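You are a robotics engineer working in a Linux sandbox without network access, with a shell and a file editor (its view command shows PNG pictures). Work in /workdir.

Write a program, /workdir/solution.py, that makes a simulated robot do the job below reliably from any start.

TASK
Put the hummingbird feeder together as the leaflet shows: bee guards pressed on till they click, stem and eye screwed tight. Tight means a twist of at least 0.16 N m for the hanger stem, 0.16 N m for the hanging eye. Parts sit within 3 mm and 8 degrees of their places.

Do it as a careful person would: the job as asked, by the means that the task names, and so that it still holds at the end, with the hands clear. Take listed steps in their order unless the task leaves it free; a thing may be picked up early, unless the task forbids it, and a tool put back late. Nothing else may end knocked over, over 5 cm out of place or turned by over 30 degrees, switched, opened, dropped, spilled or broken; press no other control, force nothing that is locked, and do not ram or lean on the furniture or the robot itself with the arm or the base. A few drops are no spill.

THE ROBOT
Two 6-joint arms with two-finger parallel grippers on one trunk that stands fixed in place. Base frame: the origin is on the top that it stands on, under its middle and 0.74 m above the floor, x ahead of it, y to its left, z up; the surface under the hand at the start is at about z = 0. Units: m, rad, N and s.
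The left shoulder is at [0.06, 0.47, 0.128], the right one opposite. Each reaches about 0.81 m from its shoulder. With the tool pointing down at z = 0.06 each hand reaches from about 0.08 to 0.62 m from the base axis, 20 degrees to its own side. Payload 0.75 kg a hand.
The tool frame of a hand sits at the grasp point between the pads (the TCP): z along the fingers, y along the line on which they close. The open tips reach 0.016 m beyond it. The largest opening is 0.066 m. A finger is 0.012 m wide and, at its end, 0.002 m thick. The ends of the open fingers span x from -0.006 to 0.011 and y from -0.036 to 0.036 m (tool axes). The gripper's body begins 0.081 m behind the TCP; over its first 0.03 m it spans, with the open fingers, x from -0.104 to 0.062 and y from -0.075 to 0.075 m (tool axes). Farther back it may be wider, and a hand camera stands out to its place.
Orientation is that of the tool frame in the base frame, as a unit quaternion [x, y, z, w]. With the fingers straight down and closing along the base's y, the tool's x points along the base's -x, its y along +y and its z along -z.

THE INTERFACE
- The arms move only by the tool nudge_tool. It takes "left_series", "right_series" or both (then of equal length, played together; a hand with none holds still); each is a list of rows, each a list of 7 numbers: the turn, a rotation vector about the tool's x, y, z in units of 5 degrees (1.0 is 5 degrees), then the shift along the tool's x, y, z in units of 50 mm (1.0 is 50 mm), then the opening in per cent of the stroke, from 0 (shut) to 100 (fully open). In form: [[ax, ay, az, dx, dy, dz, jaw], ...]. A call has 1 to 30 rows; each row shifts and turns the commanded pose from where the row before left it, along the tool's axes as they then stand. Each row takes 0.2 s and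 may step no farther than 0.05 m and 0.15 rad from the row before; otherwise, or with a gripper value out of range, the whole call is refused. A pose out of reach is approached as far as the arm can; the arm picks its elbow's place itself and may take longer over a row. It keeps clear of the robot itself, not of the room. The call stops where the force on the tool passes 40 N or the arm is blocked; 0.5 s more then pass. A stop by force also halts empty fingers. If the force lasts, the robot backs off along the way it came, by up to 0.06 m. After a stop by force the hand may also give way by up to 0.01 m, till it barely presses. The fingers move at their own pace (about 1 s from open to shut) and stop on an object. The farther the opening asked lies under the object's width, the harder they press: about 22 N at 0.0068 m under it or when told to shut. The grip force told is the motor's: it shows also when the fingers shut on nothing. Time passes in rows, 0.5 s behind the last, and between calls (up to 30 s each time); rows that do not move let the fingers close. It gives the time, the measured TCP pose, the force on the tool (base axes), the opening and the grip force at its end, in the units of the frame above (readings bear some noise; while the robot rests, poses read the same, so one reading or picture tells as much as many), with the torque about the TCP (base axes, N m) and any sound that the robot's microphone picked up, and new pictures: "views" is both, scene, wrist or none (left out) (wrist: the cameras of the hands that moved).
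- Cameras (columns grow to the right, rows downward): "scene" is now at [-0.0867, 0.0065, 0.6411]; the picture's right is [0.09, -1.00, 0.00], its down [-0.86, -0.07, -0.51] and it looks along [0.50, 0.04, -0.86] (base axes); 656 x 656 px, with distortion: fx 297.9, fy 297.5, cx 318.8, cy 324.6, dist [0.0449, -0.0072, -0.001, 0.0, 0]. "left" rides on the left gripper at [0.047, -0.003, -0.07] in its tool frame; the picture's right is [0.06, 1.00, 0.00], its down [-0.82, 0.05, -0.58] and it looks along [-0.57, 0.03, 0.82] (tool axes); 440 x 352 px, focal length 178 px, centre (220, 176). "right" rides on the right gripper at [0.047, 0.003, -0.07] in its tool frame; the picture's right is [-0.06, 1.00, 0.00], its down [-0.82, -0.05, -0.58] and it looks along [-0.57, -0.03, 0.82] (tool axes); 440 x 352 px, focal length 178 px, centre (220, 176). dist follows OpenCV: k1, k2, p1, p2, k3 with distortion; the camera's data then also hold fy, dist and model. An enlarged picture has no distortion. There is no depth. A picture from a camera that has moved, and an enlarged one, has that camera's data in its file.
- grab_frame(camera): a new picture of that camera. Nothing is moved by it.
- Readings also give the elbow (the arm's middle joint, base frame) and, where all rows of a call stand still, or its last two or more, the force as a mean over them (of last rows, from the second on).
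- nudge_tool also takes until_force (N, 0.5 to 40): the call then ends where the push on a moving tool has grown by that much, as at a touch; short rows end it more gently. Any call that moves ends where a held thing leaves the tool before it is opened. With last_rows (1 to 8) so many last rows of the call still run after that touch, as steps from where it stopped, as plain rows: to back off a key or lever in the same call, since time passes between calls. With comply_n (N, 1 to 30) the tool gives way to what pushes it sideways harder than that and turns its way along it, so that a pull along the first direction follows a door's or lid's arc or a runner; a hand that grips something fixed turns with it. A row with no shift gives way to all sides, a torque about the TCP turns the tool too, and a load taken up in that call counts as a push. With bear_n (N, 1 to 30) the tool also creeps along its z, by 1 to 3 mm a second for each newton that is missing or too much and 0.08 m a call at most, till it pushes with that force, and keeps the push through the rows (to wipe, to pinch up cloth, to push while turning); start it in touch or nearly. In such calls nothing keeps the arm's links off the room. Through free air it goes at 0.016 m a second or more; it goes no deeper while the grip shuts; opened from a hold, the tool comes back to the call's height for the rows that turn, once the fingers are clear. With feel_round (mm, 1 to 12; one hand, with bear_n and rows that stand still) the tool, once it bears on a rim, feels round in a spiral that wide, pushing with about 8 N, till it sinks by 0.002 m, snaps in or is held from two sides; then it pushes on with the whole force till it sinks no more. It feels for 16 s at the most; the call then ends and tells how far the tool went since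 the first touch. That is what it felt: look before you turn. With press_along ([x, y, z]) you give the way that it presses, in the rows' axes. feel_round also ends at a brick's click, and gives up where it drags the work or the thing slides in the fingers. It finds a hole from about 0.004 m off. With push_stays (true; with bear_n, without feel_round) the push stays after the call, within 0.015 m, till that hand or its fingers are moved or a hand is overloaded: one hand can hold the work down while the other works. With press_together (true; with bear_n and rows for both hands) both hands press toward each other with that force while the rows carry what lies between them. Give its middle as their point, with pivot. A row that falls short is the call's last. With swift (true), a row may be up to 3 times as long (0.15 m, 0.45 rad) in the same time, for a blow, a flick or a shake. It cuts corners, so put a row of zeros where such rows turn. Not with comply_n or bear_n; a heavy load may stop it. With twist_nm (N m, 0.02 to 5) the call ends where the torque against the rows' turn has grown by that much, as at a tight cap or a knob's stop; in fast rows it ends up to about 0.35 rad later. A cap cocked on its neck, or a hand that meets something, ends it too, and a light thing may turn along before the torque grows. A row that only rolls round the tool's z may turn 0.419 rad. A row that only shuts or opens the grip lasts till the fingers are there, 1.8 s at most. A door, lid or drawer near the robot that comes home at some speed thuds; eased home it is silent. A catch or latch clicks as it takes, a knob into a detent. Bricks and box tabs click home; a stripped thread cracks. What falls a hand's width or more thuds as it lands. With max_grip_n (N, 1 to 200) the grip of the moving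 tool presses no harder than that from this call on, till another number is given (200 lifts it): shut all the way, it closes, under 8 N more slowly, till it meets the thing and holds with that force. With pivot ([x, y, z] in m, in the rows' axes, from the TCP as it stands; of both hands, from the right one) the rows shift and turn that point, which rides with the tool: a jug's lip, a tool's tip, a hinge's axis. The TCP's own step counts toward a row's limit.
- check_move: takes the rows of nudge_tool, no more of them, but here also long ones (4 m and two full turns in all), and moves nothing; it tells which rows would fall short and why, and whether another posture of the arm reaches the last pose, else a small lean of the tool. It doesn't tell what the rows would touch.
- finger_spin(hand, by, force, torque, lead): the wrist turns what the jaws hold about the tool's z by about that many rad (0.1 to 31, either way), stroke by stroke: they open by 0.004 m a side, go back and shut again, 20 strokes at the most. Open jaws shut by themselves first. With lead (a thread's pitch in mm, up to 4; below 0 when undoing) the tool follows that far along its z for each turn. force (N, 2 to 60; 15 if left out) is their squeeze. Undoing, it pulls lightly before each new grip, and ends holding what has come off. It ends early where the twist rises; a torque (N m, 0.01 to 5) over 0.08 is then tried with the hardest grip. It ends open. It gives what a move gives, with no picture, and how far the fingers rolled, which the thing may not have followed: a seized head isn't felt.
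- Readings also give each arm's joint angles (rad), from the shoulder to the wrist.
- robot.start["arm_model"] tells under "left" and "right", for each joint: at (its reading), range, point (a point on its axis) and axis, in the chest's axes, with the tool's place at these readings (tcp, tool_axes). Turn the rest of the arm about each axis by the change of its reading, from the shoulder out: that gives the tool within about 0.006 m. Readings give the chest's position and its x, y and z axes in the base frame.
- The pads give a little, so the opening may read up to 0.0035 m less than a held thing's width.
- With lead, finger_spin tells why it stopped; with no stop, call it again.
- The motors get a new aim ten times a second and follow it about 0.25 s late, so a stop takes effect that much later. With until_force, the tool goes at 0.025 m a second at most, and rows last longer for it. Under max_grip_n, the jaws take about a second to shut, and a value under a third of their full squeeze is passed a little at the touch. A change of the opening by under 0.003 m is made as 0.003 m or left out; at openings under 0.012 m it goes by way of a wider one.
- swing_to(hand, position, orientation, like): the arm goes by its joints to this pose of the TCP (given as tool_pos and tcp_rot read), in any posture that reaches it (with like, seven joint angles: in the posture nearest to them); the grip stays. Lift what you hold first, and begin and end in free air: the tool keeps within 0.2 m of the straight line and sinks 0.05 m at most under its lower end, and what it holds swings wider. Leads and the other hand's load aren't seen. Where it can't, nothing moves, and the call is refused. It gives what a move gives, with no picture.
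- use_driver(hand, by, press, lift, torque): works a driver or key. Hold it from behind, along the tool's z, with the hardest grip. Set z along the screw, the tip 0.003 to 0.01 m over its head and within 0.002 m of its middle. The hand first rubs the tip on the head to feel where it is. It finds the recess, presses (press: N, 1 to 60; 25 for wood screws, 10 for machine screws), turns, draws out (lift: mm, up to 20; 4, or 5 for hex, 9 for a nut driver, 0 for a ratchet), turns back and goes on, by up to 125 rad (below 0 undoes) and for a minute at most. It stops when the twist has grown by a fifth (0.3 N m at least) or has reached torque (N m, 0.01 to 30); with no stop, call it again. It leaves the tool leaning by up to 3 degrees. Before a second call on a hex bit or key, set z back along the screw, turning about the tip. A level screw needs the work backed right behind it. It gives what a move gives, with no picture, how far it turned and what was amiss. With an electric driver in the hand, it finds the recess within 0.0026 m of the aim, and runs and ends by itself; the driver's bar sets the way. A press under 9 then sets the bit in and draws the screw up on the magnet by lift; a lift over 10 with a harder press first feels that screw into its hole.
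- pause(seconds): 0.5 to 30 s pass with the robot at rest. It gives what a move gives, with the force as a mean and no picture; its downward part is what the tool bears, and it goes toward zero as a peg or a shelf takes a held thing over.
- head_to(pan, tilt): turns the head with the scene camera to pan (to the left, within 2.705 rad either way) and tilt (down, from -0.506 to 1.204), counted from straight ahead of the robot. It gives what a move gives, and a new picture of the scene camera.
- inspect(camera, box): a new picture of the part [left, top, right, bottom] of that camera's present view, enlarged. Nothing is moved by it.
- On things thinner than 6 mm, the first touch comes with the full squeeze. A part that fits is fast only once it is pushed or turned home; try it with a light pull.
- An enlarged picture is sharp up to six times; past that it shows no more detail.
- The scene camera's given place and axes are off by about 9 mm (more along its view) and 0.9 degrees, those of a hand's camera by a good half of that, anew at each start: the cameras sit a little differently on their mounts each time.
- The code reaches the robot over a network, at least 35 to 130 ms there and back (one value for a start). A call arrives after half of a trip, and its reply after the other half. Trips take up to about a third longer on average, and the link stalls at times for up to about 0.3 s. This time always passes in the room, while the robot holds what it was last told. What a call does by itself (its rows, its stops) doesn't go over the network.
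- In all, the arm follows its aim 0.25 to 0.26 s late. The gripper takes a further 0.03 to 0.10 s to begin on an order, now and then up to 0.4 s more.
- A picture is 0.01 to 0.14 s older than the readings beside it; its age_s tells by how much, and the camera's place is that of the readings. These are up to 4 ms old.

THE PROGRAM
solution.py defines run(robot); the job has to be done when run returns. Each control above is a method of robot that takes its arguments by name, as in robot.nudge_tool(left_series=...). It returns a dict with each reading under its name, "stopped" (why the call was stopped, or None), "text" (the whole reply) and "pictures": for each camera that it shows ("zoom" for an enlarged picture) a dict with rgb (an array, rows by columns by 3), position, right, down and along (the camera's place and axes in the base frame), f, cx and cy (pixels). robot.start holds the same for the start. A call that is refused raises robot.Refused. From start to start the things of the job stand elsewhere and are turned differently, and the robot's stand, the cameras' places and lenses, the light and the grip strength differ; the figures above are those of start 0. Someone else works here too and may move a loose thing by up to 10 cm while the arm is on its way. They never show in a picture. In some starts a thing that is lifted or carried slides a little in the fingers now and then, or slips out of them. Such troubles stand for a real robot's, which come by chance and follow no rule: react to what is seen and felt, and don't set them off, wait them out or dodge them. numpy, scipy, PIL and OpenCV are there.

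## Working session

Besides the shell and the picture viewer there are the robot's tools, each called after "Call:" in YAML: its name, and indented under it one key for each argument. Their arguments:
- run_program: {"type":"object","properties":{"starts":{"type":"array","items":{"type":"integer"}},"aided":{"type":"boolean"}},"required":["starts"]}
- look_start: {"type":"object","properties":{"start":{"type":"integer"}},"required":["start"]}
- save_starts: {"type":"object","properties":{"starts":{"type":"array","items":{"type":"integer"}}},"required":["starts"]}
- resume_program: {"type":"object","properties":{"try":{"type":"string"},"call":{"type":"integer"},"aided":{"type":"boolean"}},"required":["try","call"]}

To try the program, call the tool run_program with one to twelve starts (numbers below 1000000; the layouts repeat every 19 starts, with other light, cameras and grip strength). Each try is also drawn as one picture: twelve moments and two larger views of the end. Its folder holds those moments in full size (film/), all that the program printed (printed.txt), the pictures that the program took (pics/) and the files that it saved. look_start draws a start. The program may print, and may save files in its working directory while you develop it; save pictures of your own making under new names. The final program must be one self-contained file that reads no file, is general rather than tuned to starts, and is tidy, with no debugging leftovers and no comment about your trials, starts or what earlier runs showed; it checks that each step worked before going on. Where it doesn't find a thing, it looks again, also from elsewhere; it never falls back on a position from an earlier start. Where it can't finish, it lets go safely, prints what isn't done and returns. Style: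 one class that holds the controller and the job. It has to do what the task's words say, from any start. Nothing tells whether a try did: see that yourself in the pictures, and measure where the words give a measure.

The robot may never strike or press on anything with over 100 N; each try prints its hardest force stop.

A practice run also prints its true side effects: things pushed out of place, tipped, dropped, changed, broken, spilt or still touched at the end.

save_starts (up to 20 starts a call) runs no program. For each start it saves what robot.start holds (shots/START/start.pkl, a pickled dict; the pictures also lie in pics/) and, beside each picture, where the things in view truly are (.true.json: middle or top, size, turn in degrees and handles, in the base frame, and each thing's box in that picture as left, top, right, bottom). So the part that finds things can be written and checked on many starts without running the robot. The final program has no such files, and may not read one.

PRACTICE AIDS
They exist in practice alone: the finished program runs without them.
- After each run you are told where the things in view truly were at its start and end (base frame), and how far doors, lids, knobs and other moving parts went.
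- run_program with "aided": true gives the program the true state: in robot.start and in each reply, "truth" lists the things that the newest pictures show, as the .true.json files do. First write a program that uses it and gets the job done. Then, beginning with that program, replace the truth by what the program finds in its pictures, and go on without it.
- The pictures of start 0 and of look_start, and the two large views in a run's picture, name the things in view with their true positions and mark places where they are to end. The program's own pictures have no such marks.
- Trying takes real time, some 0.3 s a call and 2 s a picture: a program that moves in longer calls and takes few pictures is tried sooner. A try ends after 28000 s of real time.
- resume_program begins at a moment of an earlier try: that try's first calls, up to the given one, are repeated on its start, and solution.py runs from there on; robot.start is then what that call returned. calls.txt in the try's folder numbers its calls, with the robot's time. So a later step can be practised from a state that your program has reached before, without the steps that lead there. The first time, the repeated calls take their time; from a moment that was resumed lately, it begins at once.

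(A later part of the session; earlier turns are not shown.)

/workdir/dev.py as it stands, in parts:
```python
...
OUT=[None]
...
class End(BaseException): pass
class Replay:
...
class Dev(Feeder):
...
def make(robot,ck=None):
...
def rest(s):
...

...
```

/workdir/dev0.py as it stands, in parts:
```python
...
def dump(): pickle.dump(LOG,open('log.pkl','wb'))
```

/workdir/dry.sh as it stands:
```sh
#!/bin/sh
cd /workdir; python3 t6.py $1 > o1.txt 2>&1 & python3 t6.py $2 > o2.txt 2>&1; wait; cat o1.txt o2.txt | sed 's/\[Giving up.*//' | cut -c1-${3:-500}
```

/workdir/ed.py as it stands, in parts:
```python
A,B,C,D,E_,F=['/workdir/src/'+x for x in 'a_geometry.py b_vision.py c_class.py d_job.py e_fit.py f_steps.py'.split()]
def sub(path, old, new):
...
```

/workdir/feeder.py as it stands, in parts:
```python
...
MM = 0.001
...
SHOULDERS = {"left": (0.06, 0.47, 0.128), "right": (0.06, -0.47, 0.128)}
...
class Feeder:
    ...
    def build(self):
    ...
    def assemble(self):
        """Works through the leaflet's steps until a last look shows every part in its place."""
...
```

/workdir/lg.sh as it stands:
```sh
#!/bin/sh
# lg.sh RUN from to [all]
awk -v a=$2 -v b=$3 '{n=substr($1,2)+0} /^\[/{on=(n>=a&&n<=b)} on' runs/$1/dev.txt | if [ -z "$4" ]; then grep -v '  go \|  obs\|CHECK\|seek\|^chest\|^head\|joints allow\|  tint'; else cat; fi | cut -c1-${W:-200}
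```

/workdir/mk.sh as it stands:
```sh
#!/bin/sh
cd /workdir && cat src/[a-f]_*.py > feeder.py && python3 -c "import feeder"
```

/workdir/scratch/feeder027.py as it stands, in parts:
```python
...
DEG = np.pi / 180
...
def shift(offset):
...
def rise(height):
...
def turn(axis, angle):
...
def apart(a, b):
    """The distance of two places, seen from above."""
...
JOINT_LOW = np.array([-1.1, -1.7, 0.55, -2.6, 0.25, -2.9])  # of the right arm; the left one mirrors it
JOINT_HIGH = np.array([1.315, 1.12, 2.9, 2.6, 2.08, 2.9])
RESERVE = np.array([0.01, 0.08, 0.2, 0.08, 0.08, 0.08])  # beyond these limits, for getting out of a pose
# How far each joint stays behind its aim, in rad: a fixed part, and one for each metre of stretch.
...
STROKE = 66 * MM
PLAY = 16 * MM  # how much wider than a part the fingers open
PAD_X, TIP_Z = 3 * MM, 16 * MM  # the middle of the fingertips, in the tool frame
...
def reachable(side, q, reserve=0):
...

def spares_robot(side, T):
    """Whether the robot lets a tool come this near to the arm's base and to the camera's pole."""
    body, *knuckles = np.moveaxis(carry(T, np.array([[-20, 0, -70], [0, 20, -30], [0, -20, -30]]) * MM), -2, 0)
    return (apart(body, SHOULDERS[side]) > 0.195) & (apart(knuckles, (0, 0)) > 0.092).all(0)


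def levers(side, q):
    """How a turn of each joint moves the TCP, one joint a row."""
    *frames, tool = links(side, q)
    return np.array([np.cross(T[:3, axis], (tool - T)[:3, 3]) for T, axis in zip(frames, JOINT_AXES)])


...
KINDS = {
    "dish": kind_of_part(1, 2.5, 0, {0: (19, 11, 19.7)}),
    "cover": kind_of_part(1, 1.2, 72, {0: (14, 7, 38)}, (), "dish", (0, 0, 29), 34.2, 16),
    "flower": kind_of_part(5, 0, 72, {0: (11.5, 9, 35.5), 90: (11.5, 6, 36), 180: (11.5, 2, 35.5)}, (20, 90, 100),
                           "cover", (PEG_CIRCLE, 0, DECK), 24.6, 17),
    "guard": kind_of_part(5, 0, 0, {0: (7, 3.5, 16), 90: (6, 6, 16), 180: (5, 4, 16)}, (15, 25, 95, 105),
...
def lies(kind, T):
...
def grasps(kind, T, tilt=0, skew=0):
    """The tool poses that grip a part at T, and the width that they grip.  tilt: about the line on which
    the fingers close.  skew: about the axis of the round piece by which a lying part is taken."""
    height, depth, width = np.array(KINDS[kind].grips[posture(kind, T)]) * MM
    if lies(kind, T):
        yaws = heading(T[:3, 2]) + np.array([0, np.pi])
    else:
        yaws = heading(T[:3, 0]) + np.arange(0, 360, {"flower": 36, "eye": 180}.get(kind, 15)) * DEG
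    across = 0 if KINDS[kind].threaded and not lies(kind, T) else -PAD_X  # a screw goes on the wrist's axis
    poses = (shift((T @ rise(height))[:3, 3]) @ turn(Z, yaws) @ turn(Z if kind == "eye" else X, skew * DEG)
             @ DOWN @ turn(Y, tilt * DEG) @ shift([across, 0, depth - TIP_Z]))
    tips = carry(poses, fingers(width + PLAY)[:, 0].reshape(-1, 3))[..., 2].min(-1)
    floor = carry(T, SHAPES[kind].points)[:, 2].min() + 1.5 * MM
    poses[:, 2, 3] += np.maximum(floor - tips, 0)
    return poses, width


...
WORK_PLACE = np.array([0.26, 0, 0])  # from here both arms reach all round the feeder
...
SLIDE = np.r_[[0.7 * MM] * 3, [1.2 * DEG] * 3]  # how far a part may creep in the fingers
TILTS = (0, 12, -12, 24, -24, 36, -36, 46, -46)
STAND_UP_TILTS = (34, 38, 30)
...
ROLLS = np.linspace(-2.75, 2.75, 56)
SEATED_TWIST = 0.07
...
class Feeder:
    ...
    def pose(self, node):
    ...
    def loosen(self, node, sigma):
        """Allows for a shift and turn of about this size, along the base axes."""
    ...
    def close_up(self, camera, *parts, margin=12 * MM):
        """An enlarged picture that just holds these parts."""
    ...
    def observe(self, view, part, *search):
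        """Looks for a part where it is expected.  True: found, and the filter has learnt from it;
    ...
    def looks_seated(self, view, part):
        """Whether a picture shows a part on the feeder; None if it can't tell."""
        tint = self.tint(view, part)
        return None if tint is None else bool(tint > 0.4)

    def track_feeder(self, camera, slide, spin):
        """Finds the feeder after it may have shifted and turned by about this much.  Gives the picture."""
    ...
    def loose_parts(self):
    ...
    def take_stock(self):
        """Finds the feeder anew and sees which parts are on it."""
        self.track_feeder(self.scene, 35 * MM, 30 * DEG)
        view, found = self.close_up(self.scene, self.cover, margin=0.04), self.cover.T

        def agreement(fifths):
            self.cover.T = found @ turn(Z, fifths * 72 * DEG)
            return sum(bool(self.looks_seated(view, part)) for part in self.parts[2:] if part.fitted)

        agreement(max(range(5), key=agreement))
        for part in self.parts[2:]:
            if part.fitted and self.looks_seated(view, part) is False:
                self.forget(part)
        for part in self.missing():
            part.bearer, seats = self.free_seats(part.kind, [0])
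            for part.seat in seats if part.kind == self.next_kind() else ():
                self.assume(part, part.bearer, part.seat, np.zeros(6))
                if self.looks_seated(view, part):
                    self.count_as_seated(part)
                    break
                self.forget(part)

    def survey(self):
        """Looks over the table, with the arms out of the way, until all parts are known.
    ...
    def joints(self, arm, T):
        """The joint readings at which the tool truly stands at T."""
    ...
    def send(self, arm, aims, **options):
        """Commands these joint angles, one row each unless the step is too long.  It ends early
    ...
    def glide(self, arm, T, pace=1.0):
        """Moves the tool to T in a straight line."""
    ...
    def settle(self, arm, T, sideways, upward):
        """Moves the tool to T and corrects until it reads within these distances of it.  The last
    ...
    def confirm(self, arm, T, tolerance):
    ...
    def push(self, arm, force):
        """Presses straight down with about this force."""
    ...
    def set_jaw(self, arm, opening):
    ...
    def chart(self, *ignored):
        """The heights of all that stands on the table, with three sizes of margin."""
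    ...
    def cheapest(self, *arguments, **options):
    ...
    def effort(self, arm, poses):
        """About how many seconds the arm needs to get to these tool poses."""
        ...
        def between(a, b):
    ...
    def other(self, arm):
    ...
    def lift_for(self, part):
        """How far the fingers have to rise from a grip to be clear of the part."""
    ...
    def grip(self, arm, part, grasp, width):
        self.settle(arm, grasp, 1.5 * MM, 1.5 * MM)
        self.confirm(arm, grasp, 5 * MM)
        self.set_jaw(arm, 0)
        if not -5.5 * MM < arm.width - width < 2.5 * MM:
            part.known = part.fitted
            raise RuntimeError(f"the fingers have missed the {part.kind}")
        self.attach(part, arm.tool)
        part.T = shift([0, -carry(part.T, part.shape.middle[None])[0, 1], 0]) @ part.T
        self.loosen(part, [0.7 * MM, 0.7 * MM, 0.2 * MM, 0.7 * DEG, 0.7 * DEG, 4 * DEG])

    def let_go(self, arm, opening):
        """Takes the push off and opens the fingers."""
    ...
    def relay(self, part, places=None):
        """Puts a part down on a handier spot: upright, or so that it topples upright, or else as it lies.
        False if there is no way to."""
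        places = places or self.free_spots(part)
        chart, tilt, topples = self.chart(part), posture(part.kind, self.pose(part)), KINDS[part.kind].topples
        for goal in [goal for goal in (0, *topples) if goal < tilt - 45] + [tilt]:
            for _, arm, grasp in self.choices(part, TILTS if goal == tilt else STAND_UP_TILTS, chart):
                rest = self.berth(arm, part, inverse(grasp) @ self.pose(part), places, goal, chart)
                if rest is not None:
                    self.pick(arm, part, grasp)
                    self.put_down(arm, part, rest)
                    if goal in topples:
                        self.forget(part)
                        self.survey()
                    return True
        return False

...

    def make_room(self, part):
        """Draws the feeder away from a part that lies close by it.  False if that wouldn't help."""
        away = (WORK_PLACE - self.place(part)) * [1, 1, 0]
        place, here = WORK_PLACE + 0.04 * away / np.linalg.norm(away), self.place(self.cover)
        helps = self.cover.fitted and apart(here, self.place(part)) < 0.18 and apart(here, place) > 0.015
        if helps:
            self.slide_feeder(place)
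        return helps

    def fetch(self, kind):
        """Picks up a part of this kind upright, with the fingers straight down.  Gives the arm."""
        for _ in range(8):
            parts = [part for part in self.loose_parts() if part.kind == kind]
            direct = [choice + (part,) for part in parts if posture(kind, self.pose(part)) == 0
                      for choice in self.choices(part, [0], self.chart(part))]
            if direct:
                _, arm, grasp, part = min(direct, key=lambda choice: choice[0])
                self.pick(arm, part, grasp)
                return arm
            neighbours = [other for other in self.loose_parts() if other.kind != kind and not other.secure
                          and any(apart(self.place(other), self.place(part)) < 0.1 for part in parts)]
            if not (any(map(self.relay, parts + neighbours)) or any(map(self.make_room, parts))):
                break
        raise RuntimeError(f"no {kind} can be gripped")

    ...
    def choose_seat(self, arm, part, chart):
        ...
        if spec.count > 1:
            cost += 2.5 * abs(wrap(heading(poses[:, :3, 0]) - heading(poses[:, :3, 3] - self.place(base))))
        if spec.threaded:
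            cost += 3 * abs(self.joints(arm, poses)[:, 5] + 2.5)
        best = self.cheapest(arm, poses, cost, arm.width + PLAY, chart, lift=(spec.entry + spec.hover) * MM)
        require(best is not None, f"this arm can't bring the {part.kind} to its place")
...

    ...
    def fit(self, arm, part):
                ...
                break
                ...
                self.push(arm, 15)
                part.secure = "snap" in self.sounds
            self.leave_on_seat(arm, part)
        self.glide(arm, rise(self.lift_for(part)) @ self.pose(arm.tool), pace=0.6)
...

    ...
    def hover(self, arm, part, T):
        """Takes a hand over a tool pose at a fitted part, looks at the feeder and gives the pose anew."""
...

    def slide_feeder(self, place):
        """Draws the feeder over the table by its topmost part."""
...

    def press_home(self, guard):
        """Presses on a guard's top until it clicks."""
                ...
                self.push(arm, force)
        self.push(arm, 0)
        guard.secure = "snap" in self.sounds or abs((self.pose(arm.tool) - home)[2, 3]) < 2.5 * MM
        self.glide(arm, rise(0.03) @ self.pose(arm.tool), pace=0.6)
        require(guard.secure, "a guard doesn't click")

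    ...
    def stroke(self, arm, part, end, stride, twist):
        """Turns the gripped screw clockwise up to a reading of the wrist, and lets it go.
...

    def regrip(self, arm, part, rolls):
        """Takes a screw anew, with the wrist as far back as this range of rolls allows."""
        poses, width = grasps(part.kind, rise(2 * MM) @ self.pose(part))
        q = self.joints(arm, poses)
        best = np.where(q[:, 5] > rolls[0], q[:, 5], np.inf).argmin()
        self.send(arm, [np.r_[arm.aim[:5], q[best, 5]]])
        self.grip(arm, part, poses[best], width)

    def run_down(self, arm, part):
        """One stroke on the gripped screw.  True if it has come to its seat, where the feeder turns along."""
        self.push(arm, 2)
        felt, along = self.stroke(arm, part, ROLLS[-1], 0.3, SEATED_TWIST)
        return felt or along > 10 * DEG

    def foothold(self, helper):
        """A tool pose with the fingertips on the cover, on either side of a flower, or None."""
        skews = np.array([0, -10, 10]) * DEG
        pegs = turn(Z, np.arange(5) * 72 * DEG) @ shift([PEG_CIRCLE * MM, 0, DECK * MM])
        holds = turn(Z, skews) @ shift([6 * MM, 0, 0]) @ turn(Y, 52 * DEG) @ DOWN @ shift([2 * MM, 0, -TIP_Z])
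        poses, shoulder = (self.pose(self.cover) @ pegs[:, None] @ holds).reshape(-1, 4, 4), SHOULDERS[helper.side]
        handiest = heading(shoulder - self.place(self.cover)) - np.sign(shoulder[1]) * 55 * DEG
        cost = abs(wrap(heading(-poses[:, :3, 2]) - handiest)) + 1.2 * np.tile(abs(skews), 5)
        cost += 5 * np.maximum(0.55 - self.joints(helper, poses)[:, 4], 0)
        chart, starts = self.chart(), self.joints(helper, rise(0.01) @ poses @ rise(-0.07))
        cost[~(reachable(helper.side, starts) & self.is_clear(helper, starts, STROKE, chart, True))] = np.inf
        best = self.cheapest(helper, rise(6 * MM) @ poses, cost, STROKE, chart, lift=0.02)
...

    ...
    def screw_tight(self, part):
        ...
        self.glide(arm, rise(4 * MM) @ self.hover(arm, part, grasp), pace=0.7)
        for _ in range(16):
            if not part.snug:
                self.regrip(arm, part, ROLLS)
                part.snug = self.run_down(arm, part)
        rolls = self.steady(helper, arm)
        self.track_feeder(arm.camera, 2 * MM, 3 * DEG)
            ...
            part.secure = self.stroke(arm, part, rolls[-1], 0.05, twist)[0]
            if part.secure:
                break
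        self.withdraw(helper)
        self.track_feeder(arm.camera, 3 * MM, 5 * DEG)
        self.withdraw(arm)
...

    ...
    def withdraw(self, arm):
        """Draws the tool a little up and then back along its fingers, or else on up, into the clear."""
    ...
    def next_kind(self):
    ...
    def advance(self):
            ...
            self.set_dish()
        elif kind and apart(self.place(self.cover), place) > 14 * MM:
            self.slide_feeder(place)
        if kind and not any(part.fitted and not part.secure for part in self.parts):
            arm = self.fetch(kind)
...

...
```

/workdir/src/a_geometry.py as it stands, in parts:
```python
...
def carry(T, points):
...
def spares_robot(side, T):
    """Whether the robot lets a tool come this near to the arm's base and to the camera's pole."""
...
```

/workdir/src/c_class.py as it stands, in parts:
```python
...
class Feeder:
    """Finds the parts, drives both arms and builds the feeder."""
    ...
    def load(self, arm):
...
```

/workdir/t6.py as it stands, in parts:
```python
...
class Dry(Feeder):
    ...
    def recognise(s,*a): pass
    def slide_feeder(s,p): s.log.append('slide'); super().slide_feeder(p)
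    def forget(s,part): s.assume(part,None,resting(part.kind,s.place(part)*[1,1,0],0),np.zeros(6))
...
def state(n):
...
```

```bash
cd /workdir && cat > t21.py <<'E'
from dev import *
import re
d=pickle.load(open('selfcol.pkl','rb'))[:550]+pickle.load(open('selfcol2.pkl','rb'))[:700]
T=np.array([x[1] for x in d]); q=np.array([x[0] for x in d])
bad=np.array(['short' in t for _,_,t in d])
S=np.array(SHOULDERS['right'])
print('now FN',(spares_robot('right',T)&bad).sum(),'FP',(~spares_robot('right',T)&~bad).sum())
from scipy.optimize import differential_evolution
def dist(p,T=T):
    pts=np.array([[p[0],p[1],p[2]],[p[0],-p[1],p[2]],[p[3],0,p[4]],[p[5],0,p[6]]])*MM
    P=carry(T,pts); c=np.r_[S[:2],p[7]*MM]
    return (np.linalg.norm((P-c)*[1,1,p[10]],axis=-1)-np.array([0,0,p[8],p[9]])*MM).min(1)
def cost(p):
    D=dist(p); r=np.sort(D[bad])[-1]
    return (1/(1+np.exp((D[~bad]-r)/0.003))).sum()
for seed in range(3):
    R=differential_evolution(cost,[(-30,30),(0,80),(-120,0),(-120,0),(-160,-40),(0,80),(-160,-30),(-100,130),(-50,50),(-50,50),(0,1.2)],seed=seed,maxiter=150,popsize=15,polish=False)
    D=dist(R.x); r=D[bad].max(); print(R.x.round(1),round(r*1000,1),'FP',(D[~bad]<r).sum(),'with 5mm',(D[~bad]<r+0.005).sum())
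E
python3 t21.py
```

```text
now FN 6 FP 274
[  -1.3   36.7  -52.4  -89.9 -128.1    0.2 -149.9   32.4  -14.    42.4    1. ] 161.0 FP 87 with 5mm 145
[  -2.3   35.3  -53.6  -84.7 -139.     0.2 -136.7   40.2  -11.3   37.7    1.1] 161.5 FP 83 with 5mm 141
[  -3.5   34.7  -53.6  -23.3 -152.4   12.  -108.8   13.4   45.6    7.8    0.9] 167.3 FP 92 with 5mm 148
```

```bash
cd /workdir && cat > t22.py <<'E'
"""replay a run up to a call and dump the state at the first setback after it:  RUN call name"""
import sys,importlib.util
if len(sys.argv)>4:
    sp=importlib.util.spec_from_file_location('feeder',sys.argv[4]); m=importlib.util.module_from_spec(sp); sys.modules['feeder']=m; sp.loader.exec_module(m)
from dev import *
import dev,glob
dev.OUT[0]=open('/dev/null','w')
run,at=sys.argv[1],int(sys.argv[2])
n=max(k for k in (int(os.path.basename(p)[2:-4]) for p in glob.glob(f'runs/{run}/ck*.pkl')) if k<=at)
r=Replay('runs/'+run,n); s=make(r,f'runs/{run}/ck{n}.pkl'); Dev.save=lambda *a:None
def free_hands(s):
    if s.robot.n>=at:
        pickle.dump(s.__dict__|{'robot':None,'log':[],'n':0},open(f'scratch/dry{sys.argv[3]}.pkl','wb')); raise End(f'dumped at {s.robot.n}')
    Feeder.free_hands(s)
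Dev.free_hands=free_hands
try: s.assemble()
except End as e: print(e)
E
grep RAISED runs/027_start10/dev.txt | cut -c1-150; grep RAISED runs/027_start30/dev.txt | head -3| cut -c1-150;  grep RAISED runs/027_start25/dev.txt | cut -c1-150; grep RAISED runs/027_start3[56]/dev.txt | cut -c1-150; grep RAISED runs/027_start2[67]/dev.txt | grep -v "not found"| cut -c1-150
```

```text
[203 330s] fit RAISED RuntimeError('the flower has slipped out of the fingers') 
[365 566s] steady RAISED RuntimeError("the other hand can't hold the feeder") 
[472 737s] fit RAISED RuntimeError('the eye has slipped out of the fingers') 
[491 770s] pick RAISED RuntimeError("the eye isn't as it was seen") 
[517 817s] fetch RAISED RuntimeError('no eye can be gripped') 
[541 864s] fetch RAISED RuntimeError('no eye can be gripped') 
[563 908s] fetch RAISED RuntimeError('no eye can be gripped') 
[589 966s] fetch RAISED RuntimeError('no eye can be gripped') 
[612 1017s] fetch RAISED RuntimeError('no eye can be gripped') 
[634 1057s] fetch RAISED RuntimeError('no eye can be gripped') 
[657 1102s] fetch RAISED RuntimeError('no eye can be gripped') 
[679 1147s] fetch RAISED RuntimeError('no eye can be gripped') 
[171 262s] fit RAISED RuntimeError("this arm can't bring the flower to its place") 
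[191 295s] fit RAISED RuntimeError("this arm can't bring the flower to its place") 
[210 322s] fit RAISED RuntimeError("this arm can't bring the flower to its place") 
[324 476s] pick RAISED RuntimeError("the hand hasn't got to its aim") 
[342 499s] pick RAISED RuntimeError("the hand hasn't got to its aim") 
[360 523s] pick RAISED RuntimeError("the hand hasn't got to its aim") 
[378 546s] pick RAISED RuntimeError("the hand hasn't got to its aim") 
[396 570s] pick RAISED RuntimeError("the hand hasn't got to its aim") 
[414 593s] pick RAISED RuntimeError("the hand hasn't got to its aim") 
runs/027_start35/dev.txt:[247 390s] pick RAISED RuntimeError("the guard isn't as it was seen") 
runs/027_start36/dev.txt:[169 272s] pick RAISED RuntimeError("the flower isn't as it was seen") 
runs/027_start36/dev.txt:[282 428s] fit RAISED RuntimeError('stopped in row 2 (right hand): the force on the tool passed its limit at 40 N (the readin
```

```bash
cd /workdir && W=170 ./lg.sh 027_start10 340 370 | tail -32; W=170 ./lg.sh 027_start10 465 565; python3 t22.py 027_start10 517 101;  python3 t22.py 027_start10 365 102; python3 t22.py 027_start33 178 103; python3 t22.py 027_start34 305 104; python3 t10.py 101,102,103
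```

```text
[340 521s] roll -2.45 -> 2.64 of 2.75 False along 22 twist 0.07
[342 523s] screw_tight stem12
[344 525s] track -0.1 0.2 ('cover', [0.259, -0.001, 0.044], -88.0, 0) ('stem', [0.258, -0.001, 0.098], -101.0, 0)
[347 532s]   grip stem12 w 25.2 N 33.0
[350 538s] track -2.0 0.3 ('cover', [0.259, 0.0, 0.044], -90.0, 0) ('stem', [0.259, 0.0, 0.098], -33.0, 0)
[351 539s] roll -2.57 -> 2.52 of 2.75 False along 2 twist 0.07
[353 544s]   grip stem12 w 24.8 N 33.3
[356 550s] track 0.1 1.4 ('cover', [0.259, 0.001, 0.044], -90.0, 0) ('stem', [0.259, 0.001, 0.097], 29.0, 0)
[357 552s] roll -2.72 -> 2.68 of 2.75 False along 0 twist 0.07
[359 556s]   grip stem12 w 24.8 N 33.2
[361 563s]   EXTRA {'stopped in row 17 (left hand)': 'the torque grew by the amount asked; the commanded pose is now the measured one'}
[364 565s] track -9.3 2.5 ('cover', [0.257, 0.002, 0.044], -99.0, 0) ('stem', [0.257, 0.002, 0.096], 87.0, 0)
[365 566s] roll -2.55 -> 2.49 of 2.75 True along 9 twist 0.07
[365 566s] steady right left
[365 566s] steady RAISED RuntimeError("the other hand can't hold the feeder") 
[365 566s] FREE HANDS
[366 567s] withdraw left
[367 569s] survey
[370 578s] take_stock
[467 731s]   grip eye14 w 20.8 N 33.1
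[469 733s] fetch -> right w [66.0, 20.8]
[469 733s] fit right eye14
[470 736s]   EXTRA {'stopped in row 7 (right hand)': 'the held thing left the tool; the commanded pose is now the measured one'}
[472 737s] fit RAISED RuntimeError('the eye has slipped out of the fingers') 
[472 737s] FREE HANDS
[473 738s] withdraw right
[474 740s] survey
[477 749s] take_stock
[478 749s] track -0.1 1.1 ('cover', [0.225, -0.001, 0.044], -109.0, 0) ('stem', [0.225, 0.0, 0.096], 46.0, 0)
[480 749s] advance
[480 749s] fetch eye
[480 749s] relay eye14
[480 749s] relay -> False w [66.0, 12.0]
[480 749s] slide_feeder [0.24 0.04 0.  ]
[482 757s] track 0.0 0.7 ('cover', [0.225, -0.001, 0.044], -109.0, 0) ('stem', [0.225, 0.0, 0.096], 46.0, 0)
[487 765s] withdraw right
[489 766s] track 0.8 0.9 ('cover', [0.239, 0.033, 0.044], -109.0, 0) ('stem', [0.239, 0.033, 0.096], 46.0, 0)
[489 766s] relay eye14
[489 766s] pick right eye14 [298 -91  19]/180
[491 770s]   recog eye14 104:0.85/38 0:0.18/0 104:0.78/40 104:0.85/38 now 104 true 101
[491 770s] pick RAISED RuntimeError("the eye isn't as it was seen") 
[491 770s] FREE HANDS
[492 772s] withdraw right
[493 773s] survey
[495 779s] take_stock
[496 779s] track 0.0 0.5 ('cover', [0.239, 0.033, 0.044], -109.0, 0) ('stem', [0.239, 0.033, 0.096], 46.0, 0)
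[499 779s] advance
[499 779s] slide_feeder [0.23 0.   0.  ]
[501 790s] track -0.1 0.4 ('cover', [0.239, 0.033, 0.044], -109.0, 0) ('stem', [0.239, 0.033, 0.096], 46.0, 0)
[506 798s] withdraw left
[508 800s] track 3.9 1.3 ('cover', [0.225, 0.002, 0.044], -105.0, 0) ('stem', [0.225, 0.002, 0.096], 50.0, 0)
[508 800s] fetch eye
[508 800s] relay eye14
[508 800s] relay -> False w [66.0, 65.6]
[508 800s] slide_feeder [0.24 0.04 0.  ]
[510 807s] track -0.0 0.3 ('cover', [0.225, 0.002, 0.044], -105.0, 0) ('stem', [0.225, 0.002, 0.096], 50.0, 0)
[515 816s] withdraw left
[517 817s] track 1.6 1.5 ('cover', [0.238, 0.032, 0.044], -103.0, 0) ('stem', [0.238, 0.032, 0.096], 52.0, 0)
[517 817s] relay eye14
[517 817s] relay -> False w [66.0, 65.6]
[517 817s] fetch RAISED RuntimeError('no eye can be gripped') 
[517 817s] FREE HANDS
[518 825s] withdraw left
[519 827s] survey
[522 836s] take_stock
[523 836s] track 0.2 0.7 ('cover', [0.238, 0.032, 0.044], -103.0, 0) ('stem', [0.238, 0.032, 0.096], 52.0, 0)
[524 836s] advance
[524 836s] slide_feeder [0.23 0.   0.  ]
[526 842s] track 0.0 0.1 ('cover', [0.238, 0.032, 0.044], -103.0, 0) ('stem', [0.238, 0.032, 0.096], 52.0, 0)
[531 850s] withdraw left
[533 852s] track 4.6 2.9 ('cover', [0.226, 0.002, 0.044], -98.0, 0) ('stem', [0.226, 0.002, 0.096], 57.0, 0)
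[533 852s] fetch eye
[533 852s] relay eye14
[533 852s] relay -> False w [65.6, 65.6]
[533 852s] slide_feeder [0.24 0.04 0.  ]
[535 855s] track 0.0 0.2 ('cover', [0.226, 0.002, 0.044], -98.0, 0) ('stem', [0.226, 0.002, 0.096], 57.0, 0)
[539 862s] withdraw left
[541 864s] track 2.0 2.5 ('cover', [0.241, 0.031, 0.044], -96.0, 0) ('stem', [0.241, 0.031, 0.096], 59.0, 0)
[541 864s] relay eye14
[541 864s] relay -> False w [66.0, 65.6]
[541 864s] fetch RAISED RuntimeError('no eye can be gripped') 
[541 864s] FREE HANDS
[542 870s] withdraw left
[543 872s] survey
[545 878s] take_stock
[546 878s] track 0.0 0.4 ('cover', [0.241, 0.031, 0.044], -96.0, 0) ('stem', [0.241, 0.031, 0.096], 59.0, 0)
[547 878s] advance
[547 878s] slide_feeder [0.23 0.   0.  ]
[549 884s] track 0.2 0.6 ('cover', [0.241, 0.031, 0.044], -96.0, 0) ('stem', [0.241, 0.031, 0.096], 59.0, 0)
[553 891s] withdraw right
[555 893s] track 5.2 1.6 ('cover', [0.223, -0.001, 0.044], -91.0, 0) ('stem', [0.223, 0.0, 0.096], 64.0, 0)
[555 893s] fetch eye
[555 893s] relay eye14
[555 893s] relay -> False w [66.0, 66.0]
[555 893s] slide_feeder [0.24 0.04 0.  ]
[557 899s] track 0.0 0.2 ('cover', [0.223, -0.001, 0.044], -91.0, 0) ('stem', [0.223, 0.0, 0.096], 64.0, 0)
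[561 907s] withdraw right
[563 908s] track 0.5 3.6 ('cover', [0.239, 0.03, 0.044], -90.0, 0) ('stem', [0.239, 0.03, 0.096], 64.0, 0)
[563 908s] relay eye14
[563 908s] relay -> False w [66.0, 66.0]
[563 908s] fetch RAISED RuntimeError('no eye can be gripped') 
[563 908s] FREE HANDS
[564 922s] withdraw right
[565 924s] survey
Setback: the eye has slipped out of the fingers
Setback: the eye isn't as it was seen
Setback: no eye can be gripped
dumped at 517
Setback: the other hand can't hold the feeder
dumped at 365
Setback: no flower can be gripped
dumped at 178
Setback: the hand hasn't got to its aim
dumped at 314
101 eye [('eye', (302, -93))]
102 stem [('moat', (94, -134)), ('eye', (401, -149))]
103 flower [('flower', (18, -124)), ('guard', (506, -102)), ('guard', (408, -67)), ('guard', (259, -271)), ('guard', (214, -173)), ('guard', (151, -104)), ('stem', (123, 232)), ('moat', (277, 249)), ('eye', (438, 23))]
```

View /workdir/v/a.png

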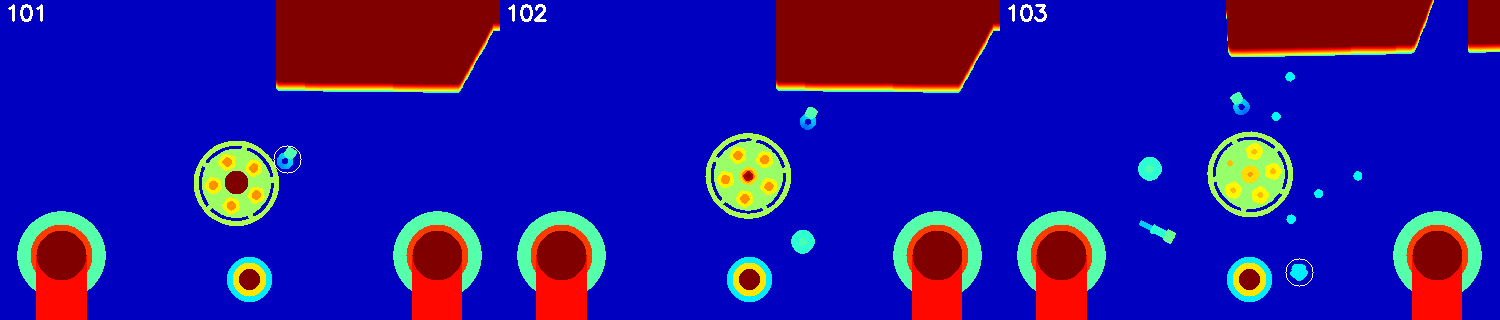

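```bash
cd /workdir && cat ed.py && cat > e1.py <<'E'
from ed import *
sub(A,"JOINT_HIGH = np.array([1.315,","JOINT_HIGH = np.array([1.335,")
sub(A,"RESERVE = np.array([0.01,","RESERVE = np.array([0.008,")
between(A,"def spares_robot","def levers",'''def spares_robot(side, T):
    """Whether the robot lets a tool come this near to the arm's base and to the camera's pole."""
    body = carry(T, np.array([[-2, 36, -53], [-2, -36, -53], [-88, 0, -133], [0, 0, -143]]) * MM)
    knuckles = carry(T, np.array([[0, 20, -30], [0, -20, -30]]) * MM)
    off_base = np.linalg.norm(body - [*SHOULDERS[side][:2], 0.036], axis=-1)
    return (off_base > [0.166, 0.166, 0.154, 0.206]).all(-1) & (apart(knuckles, (0, 0)) > 0.092).all(-1)


''')
sub(A,"across = 0 if KINDS[kind].threaded and not lies(kind, T) else -PAD_X  # a screw goes on the wrist's axis",
      "across = -MM if KINDS[kind].threaded and not lies(kind, T) else -PAD_X  # a screw goes by the wrist's axis")
sub(C,"TILTS = (0, 12, -12, 24, -24, 36, -36, 46, -46)","TILTS = (0, 12, -12, 24, -24, 36, -36, 46, -46, 50, -50)")
sub(C,"return None if tint is None else bool(tint > 0.4)",
      "return None if tint is None else bool(tint > (0.2 if KINDS[part.kind].threaded else 0.4))  # brass mirrors")
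sub(C,"""            if part.fitted and self.looks_seated(view, part) is False:
""","""            if part.fitted and (part.kind == "flower" or not part.secure) and self.looks_seated(view, part) is False:
""")
sub(D,"""        self.settle(arm, grasp, 1.5 * MM, 1.5 * MM)
        self.confirm(arm, grasp, 5 * MM)""","""        self.settle(arm, grasp, (1 if KINDS[part.kind].threaded else 1.5) * MM, 1.5 * MM)
        self.confirm(arm, grasp, 5 * MM)""")
sub(D,"""        for goal in [goal for goal in (0, *topples) if goal < tilt - 45] + [tilt]:
""","""        raising = self.setbacks < 2 or self.dice.random() < 0.6
        for goal in [goal for goal in (0, *topples) if raising and goal < tilt - 45] + [tilt]:
""")
between(D,"    def make_room","    def fetch",'''    def make_room(self, part):
        """Draws the feeder aside for as long as it takes to move a part that lies close by it."""
        here, there = self.place(self.cover), self.place(part)
        if not self.cover.fitted or apart(here, there) > 0.2:
            return False
        places = WORK_PLACE + np.concatenate([turn(Z, np.arange(12) * 30 * DEG)[:, :3, 0] * way for way in (0.05, 0.09)])
        others = [self.place(other) for other in self.loose_parts() if not other.fitted]
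        free = [place for place in places if place[0] > 0.19 and apart(place, there) > apart(here, there) + 0.02
                and apart(place, others).min() > 0.1]
        self.slide_feeder(sorted(free, key=lambda place: -apart(place, there)))
        moved = self.relay(part)
        self.slide_feeder([here])
        return moved

''')
sub(E_,"""                part.secure = "snap" in self.sounds
""","""                self.push(arm, 0)
                part.secure = "snap" in self.sounds
""")
between(E_,"    def slide_feeder","    def press_home",'''    def slide_feeder(self, places, spin=0.0):
        """Draws the feeder by its topmost part to the first of these places that is in reach, and turns it."""
        top = [part for part in self.parts if part.fitted and KINDS[part.kind].count == 1][-1]
        (poses, width), chart, lift = grasps(top.kind, self.pose(top)), self.chart(top), self.lift_for(top)
        for place, arm in product(places, sorted(self.arms, key=lambda arm: arm.parked)):
            way = shift(place * [1, 1, 0]) @ turn(Z, spin) @ shift(self.place(self.cover) * [-1, -1, 0])
            starts, ends = self.joints(arm, np.array([poses, rise(lift + 0.01) @ way @ poses]))
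            cost = np.where(reachable(arm.side, ends) & (abs(ends - starts)[:, 5] < np.pi), self.effort(arm, poses), np.inf)
            best = self.cheapest(arm, poses, cost, width + PLAY, chart, lift=lift)
            if best is not None:
                return self.drag(arm, top, poses[best], way)
        raise RuntimeError("the feeder can't be moved")

    def drag(self, arm, top, grasp, way):
        self.settle(arm, rise(2 * MM) @ self.hover(arm, top, grasp), 1.5 * MM, 1.5 * MM)
        self.set_jaw(arm, 0)
        before = self.pose(arm.tool)
        self.glide(arm, way @ before, pace=0.3)
        self.cover.T = shift((self.pose(arm.tool) - way @ before)[:3, 3] * [1, 1, 0]) @ way @ self.cover.T
        self.let_go(arm, STROKE)
        self.withdraw(arm)
        self.track_feeder(arm.camera, 3 * MM, 15 * DEG)

''')
between(E_,"    def regrip","    def foothold",'''    def regrip(self, arm, part, rolls):
        """Takes a screw anew, with the wrist as far back as this range of rolls allows."""
        if part.kind == "eye":  # the fingers have to pass its ring
            self.loosen(part, [0.3 * MM] * 3 + [0, 0, 45 * DEG])
            self.observe(self.close_up(arm.camera, part, margin=6 * MM), part, 2 * MM, turn(Z, np.arange(-9, 9) * 10 * DEG))
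        poses, width = grasps(part.kind, rise(1.5 * MM) @ self.pose(part))
        q = self.joints(arm, poses)
        best = np.where(q[:, 5] > rolls[0], q[:, 5], np.inf).argmin()
        self.send(arm, [np.r_[arm.aim[:5], q[best, 5]]])
        self.grip(arm, part, poses[best], width)

    def quick_stroke(self, arm, part, end):
        """One stroke on the gripped screw.  True if it has come to its seat, where the feeder turns along."""
        self.push(arm, 2)
        felt, along = self.stroke(arm, part, end, 0.3, SEATED_TWIST)
        return felt or along > 12 * DEG

    def run_down(self, arm, part, rolls):
        for _ in range(16):
            self.regrip(arm, part, rolls)
            if self.quick_stroke(arm, part, rolls[-1]):
                return
        raise RuntimeError(f"the {part.kind} doesn't come to its seat")

''')
sub(E_,"""        if spec.threaded:
            self.run_down(arm, part)
""","""        if spec.threaded:
            self.quick_stroke(arm, part, ROLLS[-1])
""")
sub(E_,"""        for _ in range(16):
            if not part.snug:
                self.regrip(arm, part, ROLLS)
                part.snug = self.run_down(arm, part)
        rolls""","""        if not part.snug:
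            self.run_down(arm, part, ROLLS)
        part.snug = True
        rolls""")
sub(E_,"""            if part.secure:
                break
        self.withdraw(helper)""","""            if part.secure:
                break
            self.run_down(arm, part, rolls)
        self.withdraw(helper)""")
sub(F,"""        elif kind and apart(self.place(self.cover), place) > 14 * MM:
            self.slide_feeder(place)
""","""        elif kind and self.setbacks % 3 == 2:  # perhaps the work is easier from another side
            self.slide_feeder([place], -130 * DEG)
        elif kind and apart(self.place(self.cover), place) > 14 * MM:
            self.slide_feeder([place])
""")
E
python3 e1.py && ./mk.sh && sed -i "s/def slide_feeder(s,p): s.log.append('slide'); super().slide_feeder(p)/def slide_feeder(s,*p): s.log.append('slide'); super().slide_feeder(*p)\n    def close_up(s,*a,**k): return None/" t6.py && cat > t23.py <<'E'
from t6 import *
for n in sys.argv[1].split(','):
    s=state(n); s.log=[]
    F.print=lambda *a: s.log.append('['+' '.join(map(str,a))+' @%s]'%s.next_kind())
    s.dumped=1; F.TRIES=int(sys.argv[2]); t=time.process_time()
    for a in s.arms: a.opening=a.width=max(a.width,0.04) if not s.load(a) else a.width
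    s.free_hands(); s.survey(); rest(s); print(n,'%.0fs'%(time.process_time()-t),' '.join(s.log))
E
python3 t22.py 027_start30 171 105 scratch/feeder027.py; python3 t23.py 101,102,103,104,105 4
```

```text
A,B,C,D,E_,F=['/workdir/src/'+x for x in 'a_geometry.py b_vision.py c_class.py d_job.py e_fit.py f_steps.py'.split()]
def sub(path, old, new):
    t=open(path).read()
    assert t.count(old)==1, (path, old, t.count(old))
    open(path,'w').write(t.replace(old,new))
def between(path, a, b, new):
    t=open(path).read(); i=t.index(a); j=t.index(b,i+1) if b else len(t)
    open(path,'w').write(t[:i]+new+t[j:])
Setback: this arm can't bring the flower to its place
dumped at 171
101 32s slide slide eyer_104 slide eyer rolls5.5 [The feeder is put together. @None]
102 6s rolls2.9 slide moatr eyer_104 eyer rolls5.5 [The feeder is put together. @None]
103 11s flowerr guardr guardr steml rolls2.4 slide eyel_104 eyer rolls5.5 [The feeder is put together. @None]
104 6s !limit['free_hands', 'free_hand', 'withdraw', 'drive'][-0.96 -0.32  2.7  -0.89  0.55 -1.87] !limit['park', 'travel', 'travel', 'drive'][-0.94 -0.33  2.69 -0.87  0.57 -1.84] steml_96 steml rolls2.4 slide eyel rolls5.5 [The feeder is put together. @None]
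105 11s flowerr [Setback: this arm can't bring the flower to its place @flower] flowerr [Setback: this arm can't bring the flower to its place @flower] flowerr slide steml_96 steml rolls2.2 slide eyer_104 eyer rolls5.5 [The feeder is put together. @None]
```

```bash
cd /workdir && ./dry.sh 0,1,2,3,4,5,6,7,8,9 10,11,12,13,14,15,16,17,18 260
```

```text
0 20s dishl flowerr flowerr steml rolls2.7 slide moatl eyer_104 eyer rolls5.5
1 23s flowerl guardl moatr eyer_104 dishl steml_96 steml rolls2.5 slide eyer rolls5.5
2 18s flowerl guardl guardr dishl flowerl steml rolls2.6 slide eyel rolls5.5
3 18s flowerl guardl guardl dishl flowerr guardr steml_96 steml rolls2.3 slide moatl eyer rolls5.5
4 17s guardr guardr moatr dishl flowerl steml rolls2.7 slide eyer rolls5.5
5 19s flowerr flowerr guardr guardr guardr eyer_104 dishl guardr steml rolls2.6 slide eyer rolls5.5
6 17s flowerl flowerl flowerr dishl guardl steml_96 steml rolls2.5 slide eyel rolls5.5
7 13s flowerr flowerr guardl guardl dishl steml_96 steml rolls2.5 slide moatl eyer rolls5.5
8 14s moatl dishl stemr rolls2.5 slide eyel_104 eyel rolls5.5
9 16s flowerl dishl steml rolls2.5 slide moatr eyel rolls5.5
10 19s guardr stemr_96 eyer_104 dishl flowerr stemr rolls2.9 slide moatr eyer_104 eyer rolls5.5
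11 19s flowerl guardl dishr guardr steml_96 steml rolls2.3 slide eyer_104 eyer rolls5.5
12 16s guardr dishr flowerl stemr rolls2.4 slide eyer rolls5.5
13 19s flowerr flowerr guardr moatl dishl guardr guardl steml_96 steml rolls2.3 slide eyel rolls5.5
14 20s flowerr moatr dishl flowerr guardr steml_96 steml rolls2.4 slide eyel_104 eyel rolls5.5
15 18s flowerl flowerl guardr moatr dishl steml_96 steml rolls2.2 slide eyel rolls5.5
16 16s flowerl stemr eyer dishl flowerr guardr rolls2.2 slide moatl rolls5.5
17 14s flowerl guardr guardr dishr guardl steml rolls2.5 slide eyel rolls5.5
18 14s flowerr guardr guardr dishl stemr rolls2.4 slide eyer_104 eyer rolls5.5
```

```bash
cd /workdir && cp feeder.py scratch/feeder029.py && cat > solution.py <<'E'
import sys; sys.path.insert(0,'/workdir')
from dev import *
def run(robot):
    F.TRIES=6
    make(robot).build()
E
```

```text
(no output)
```

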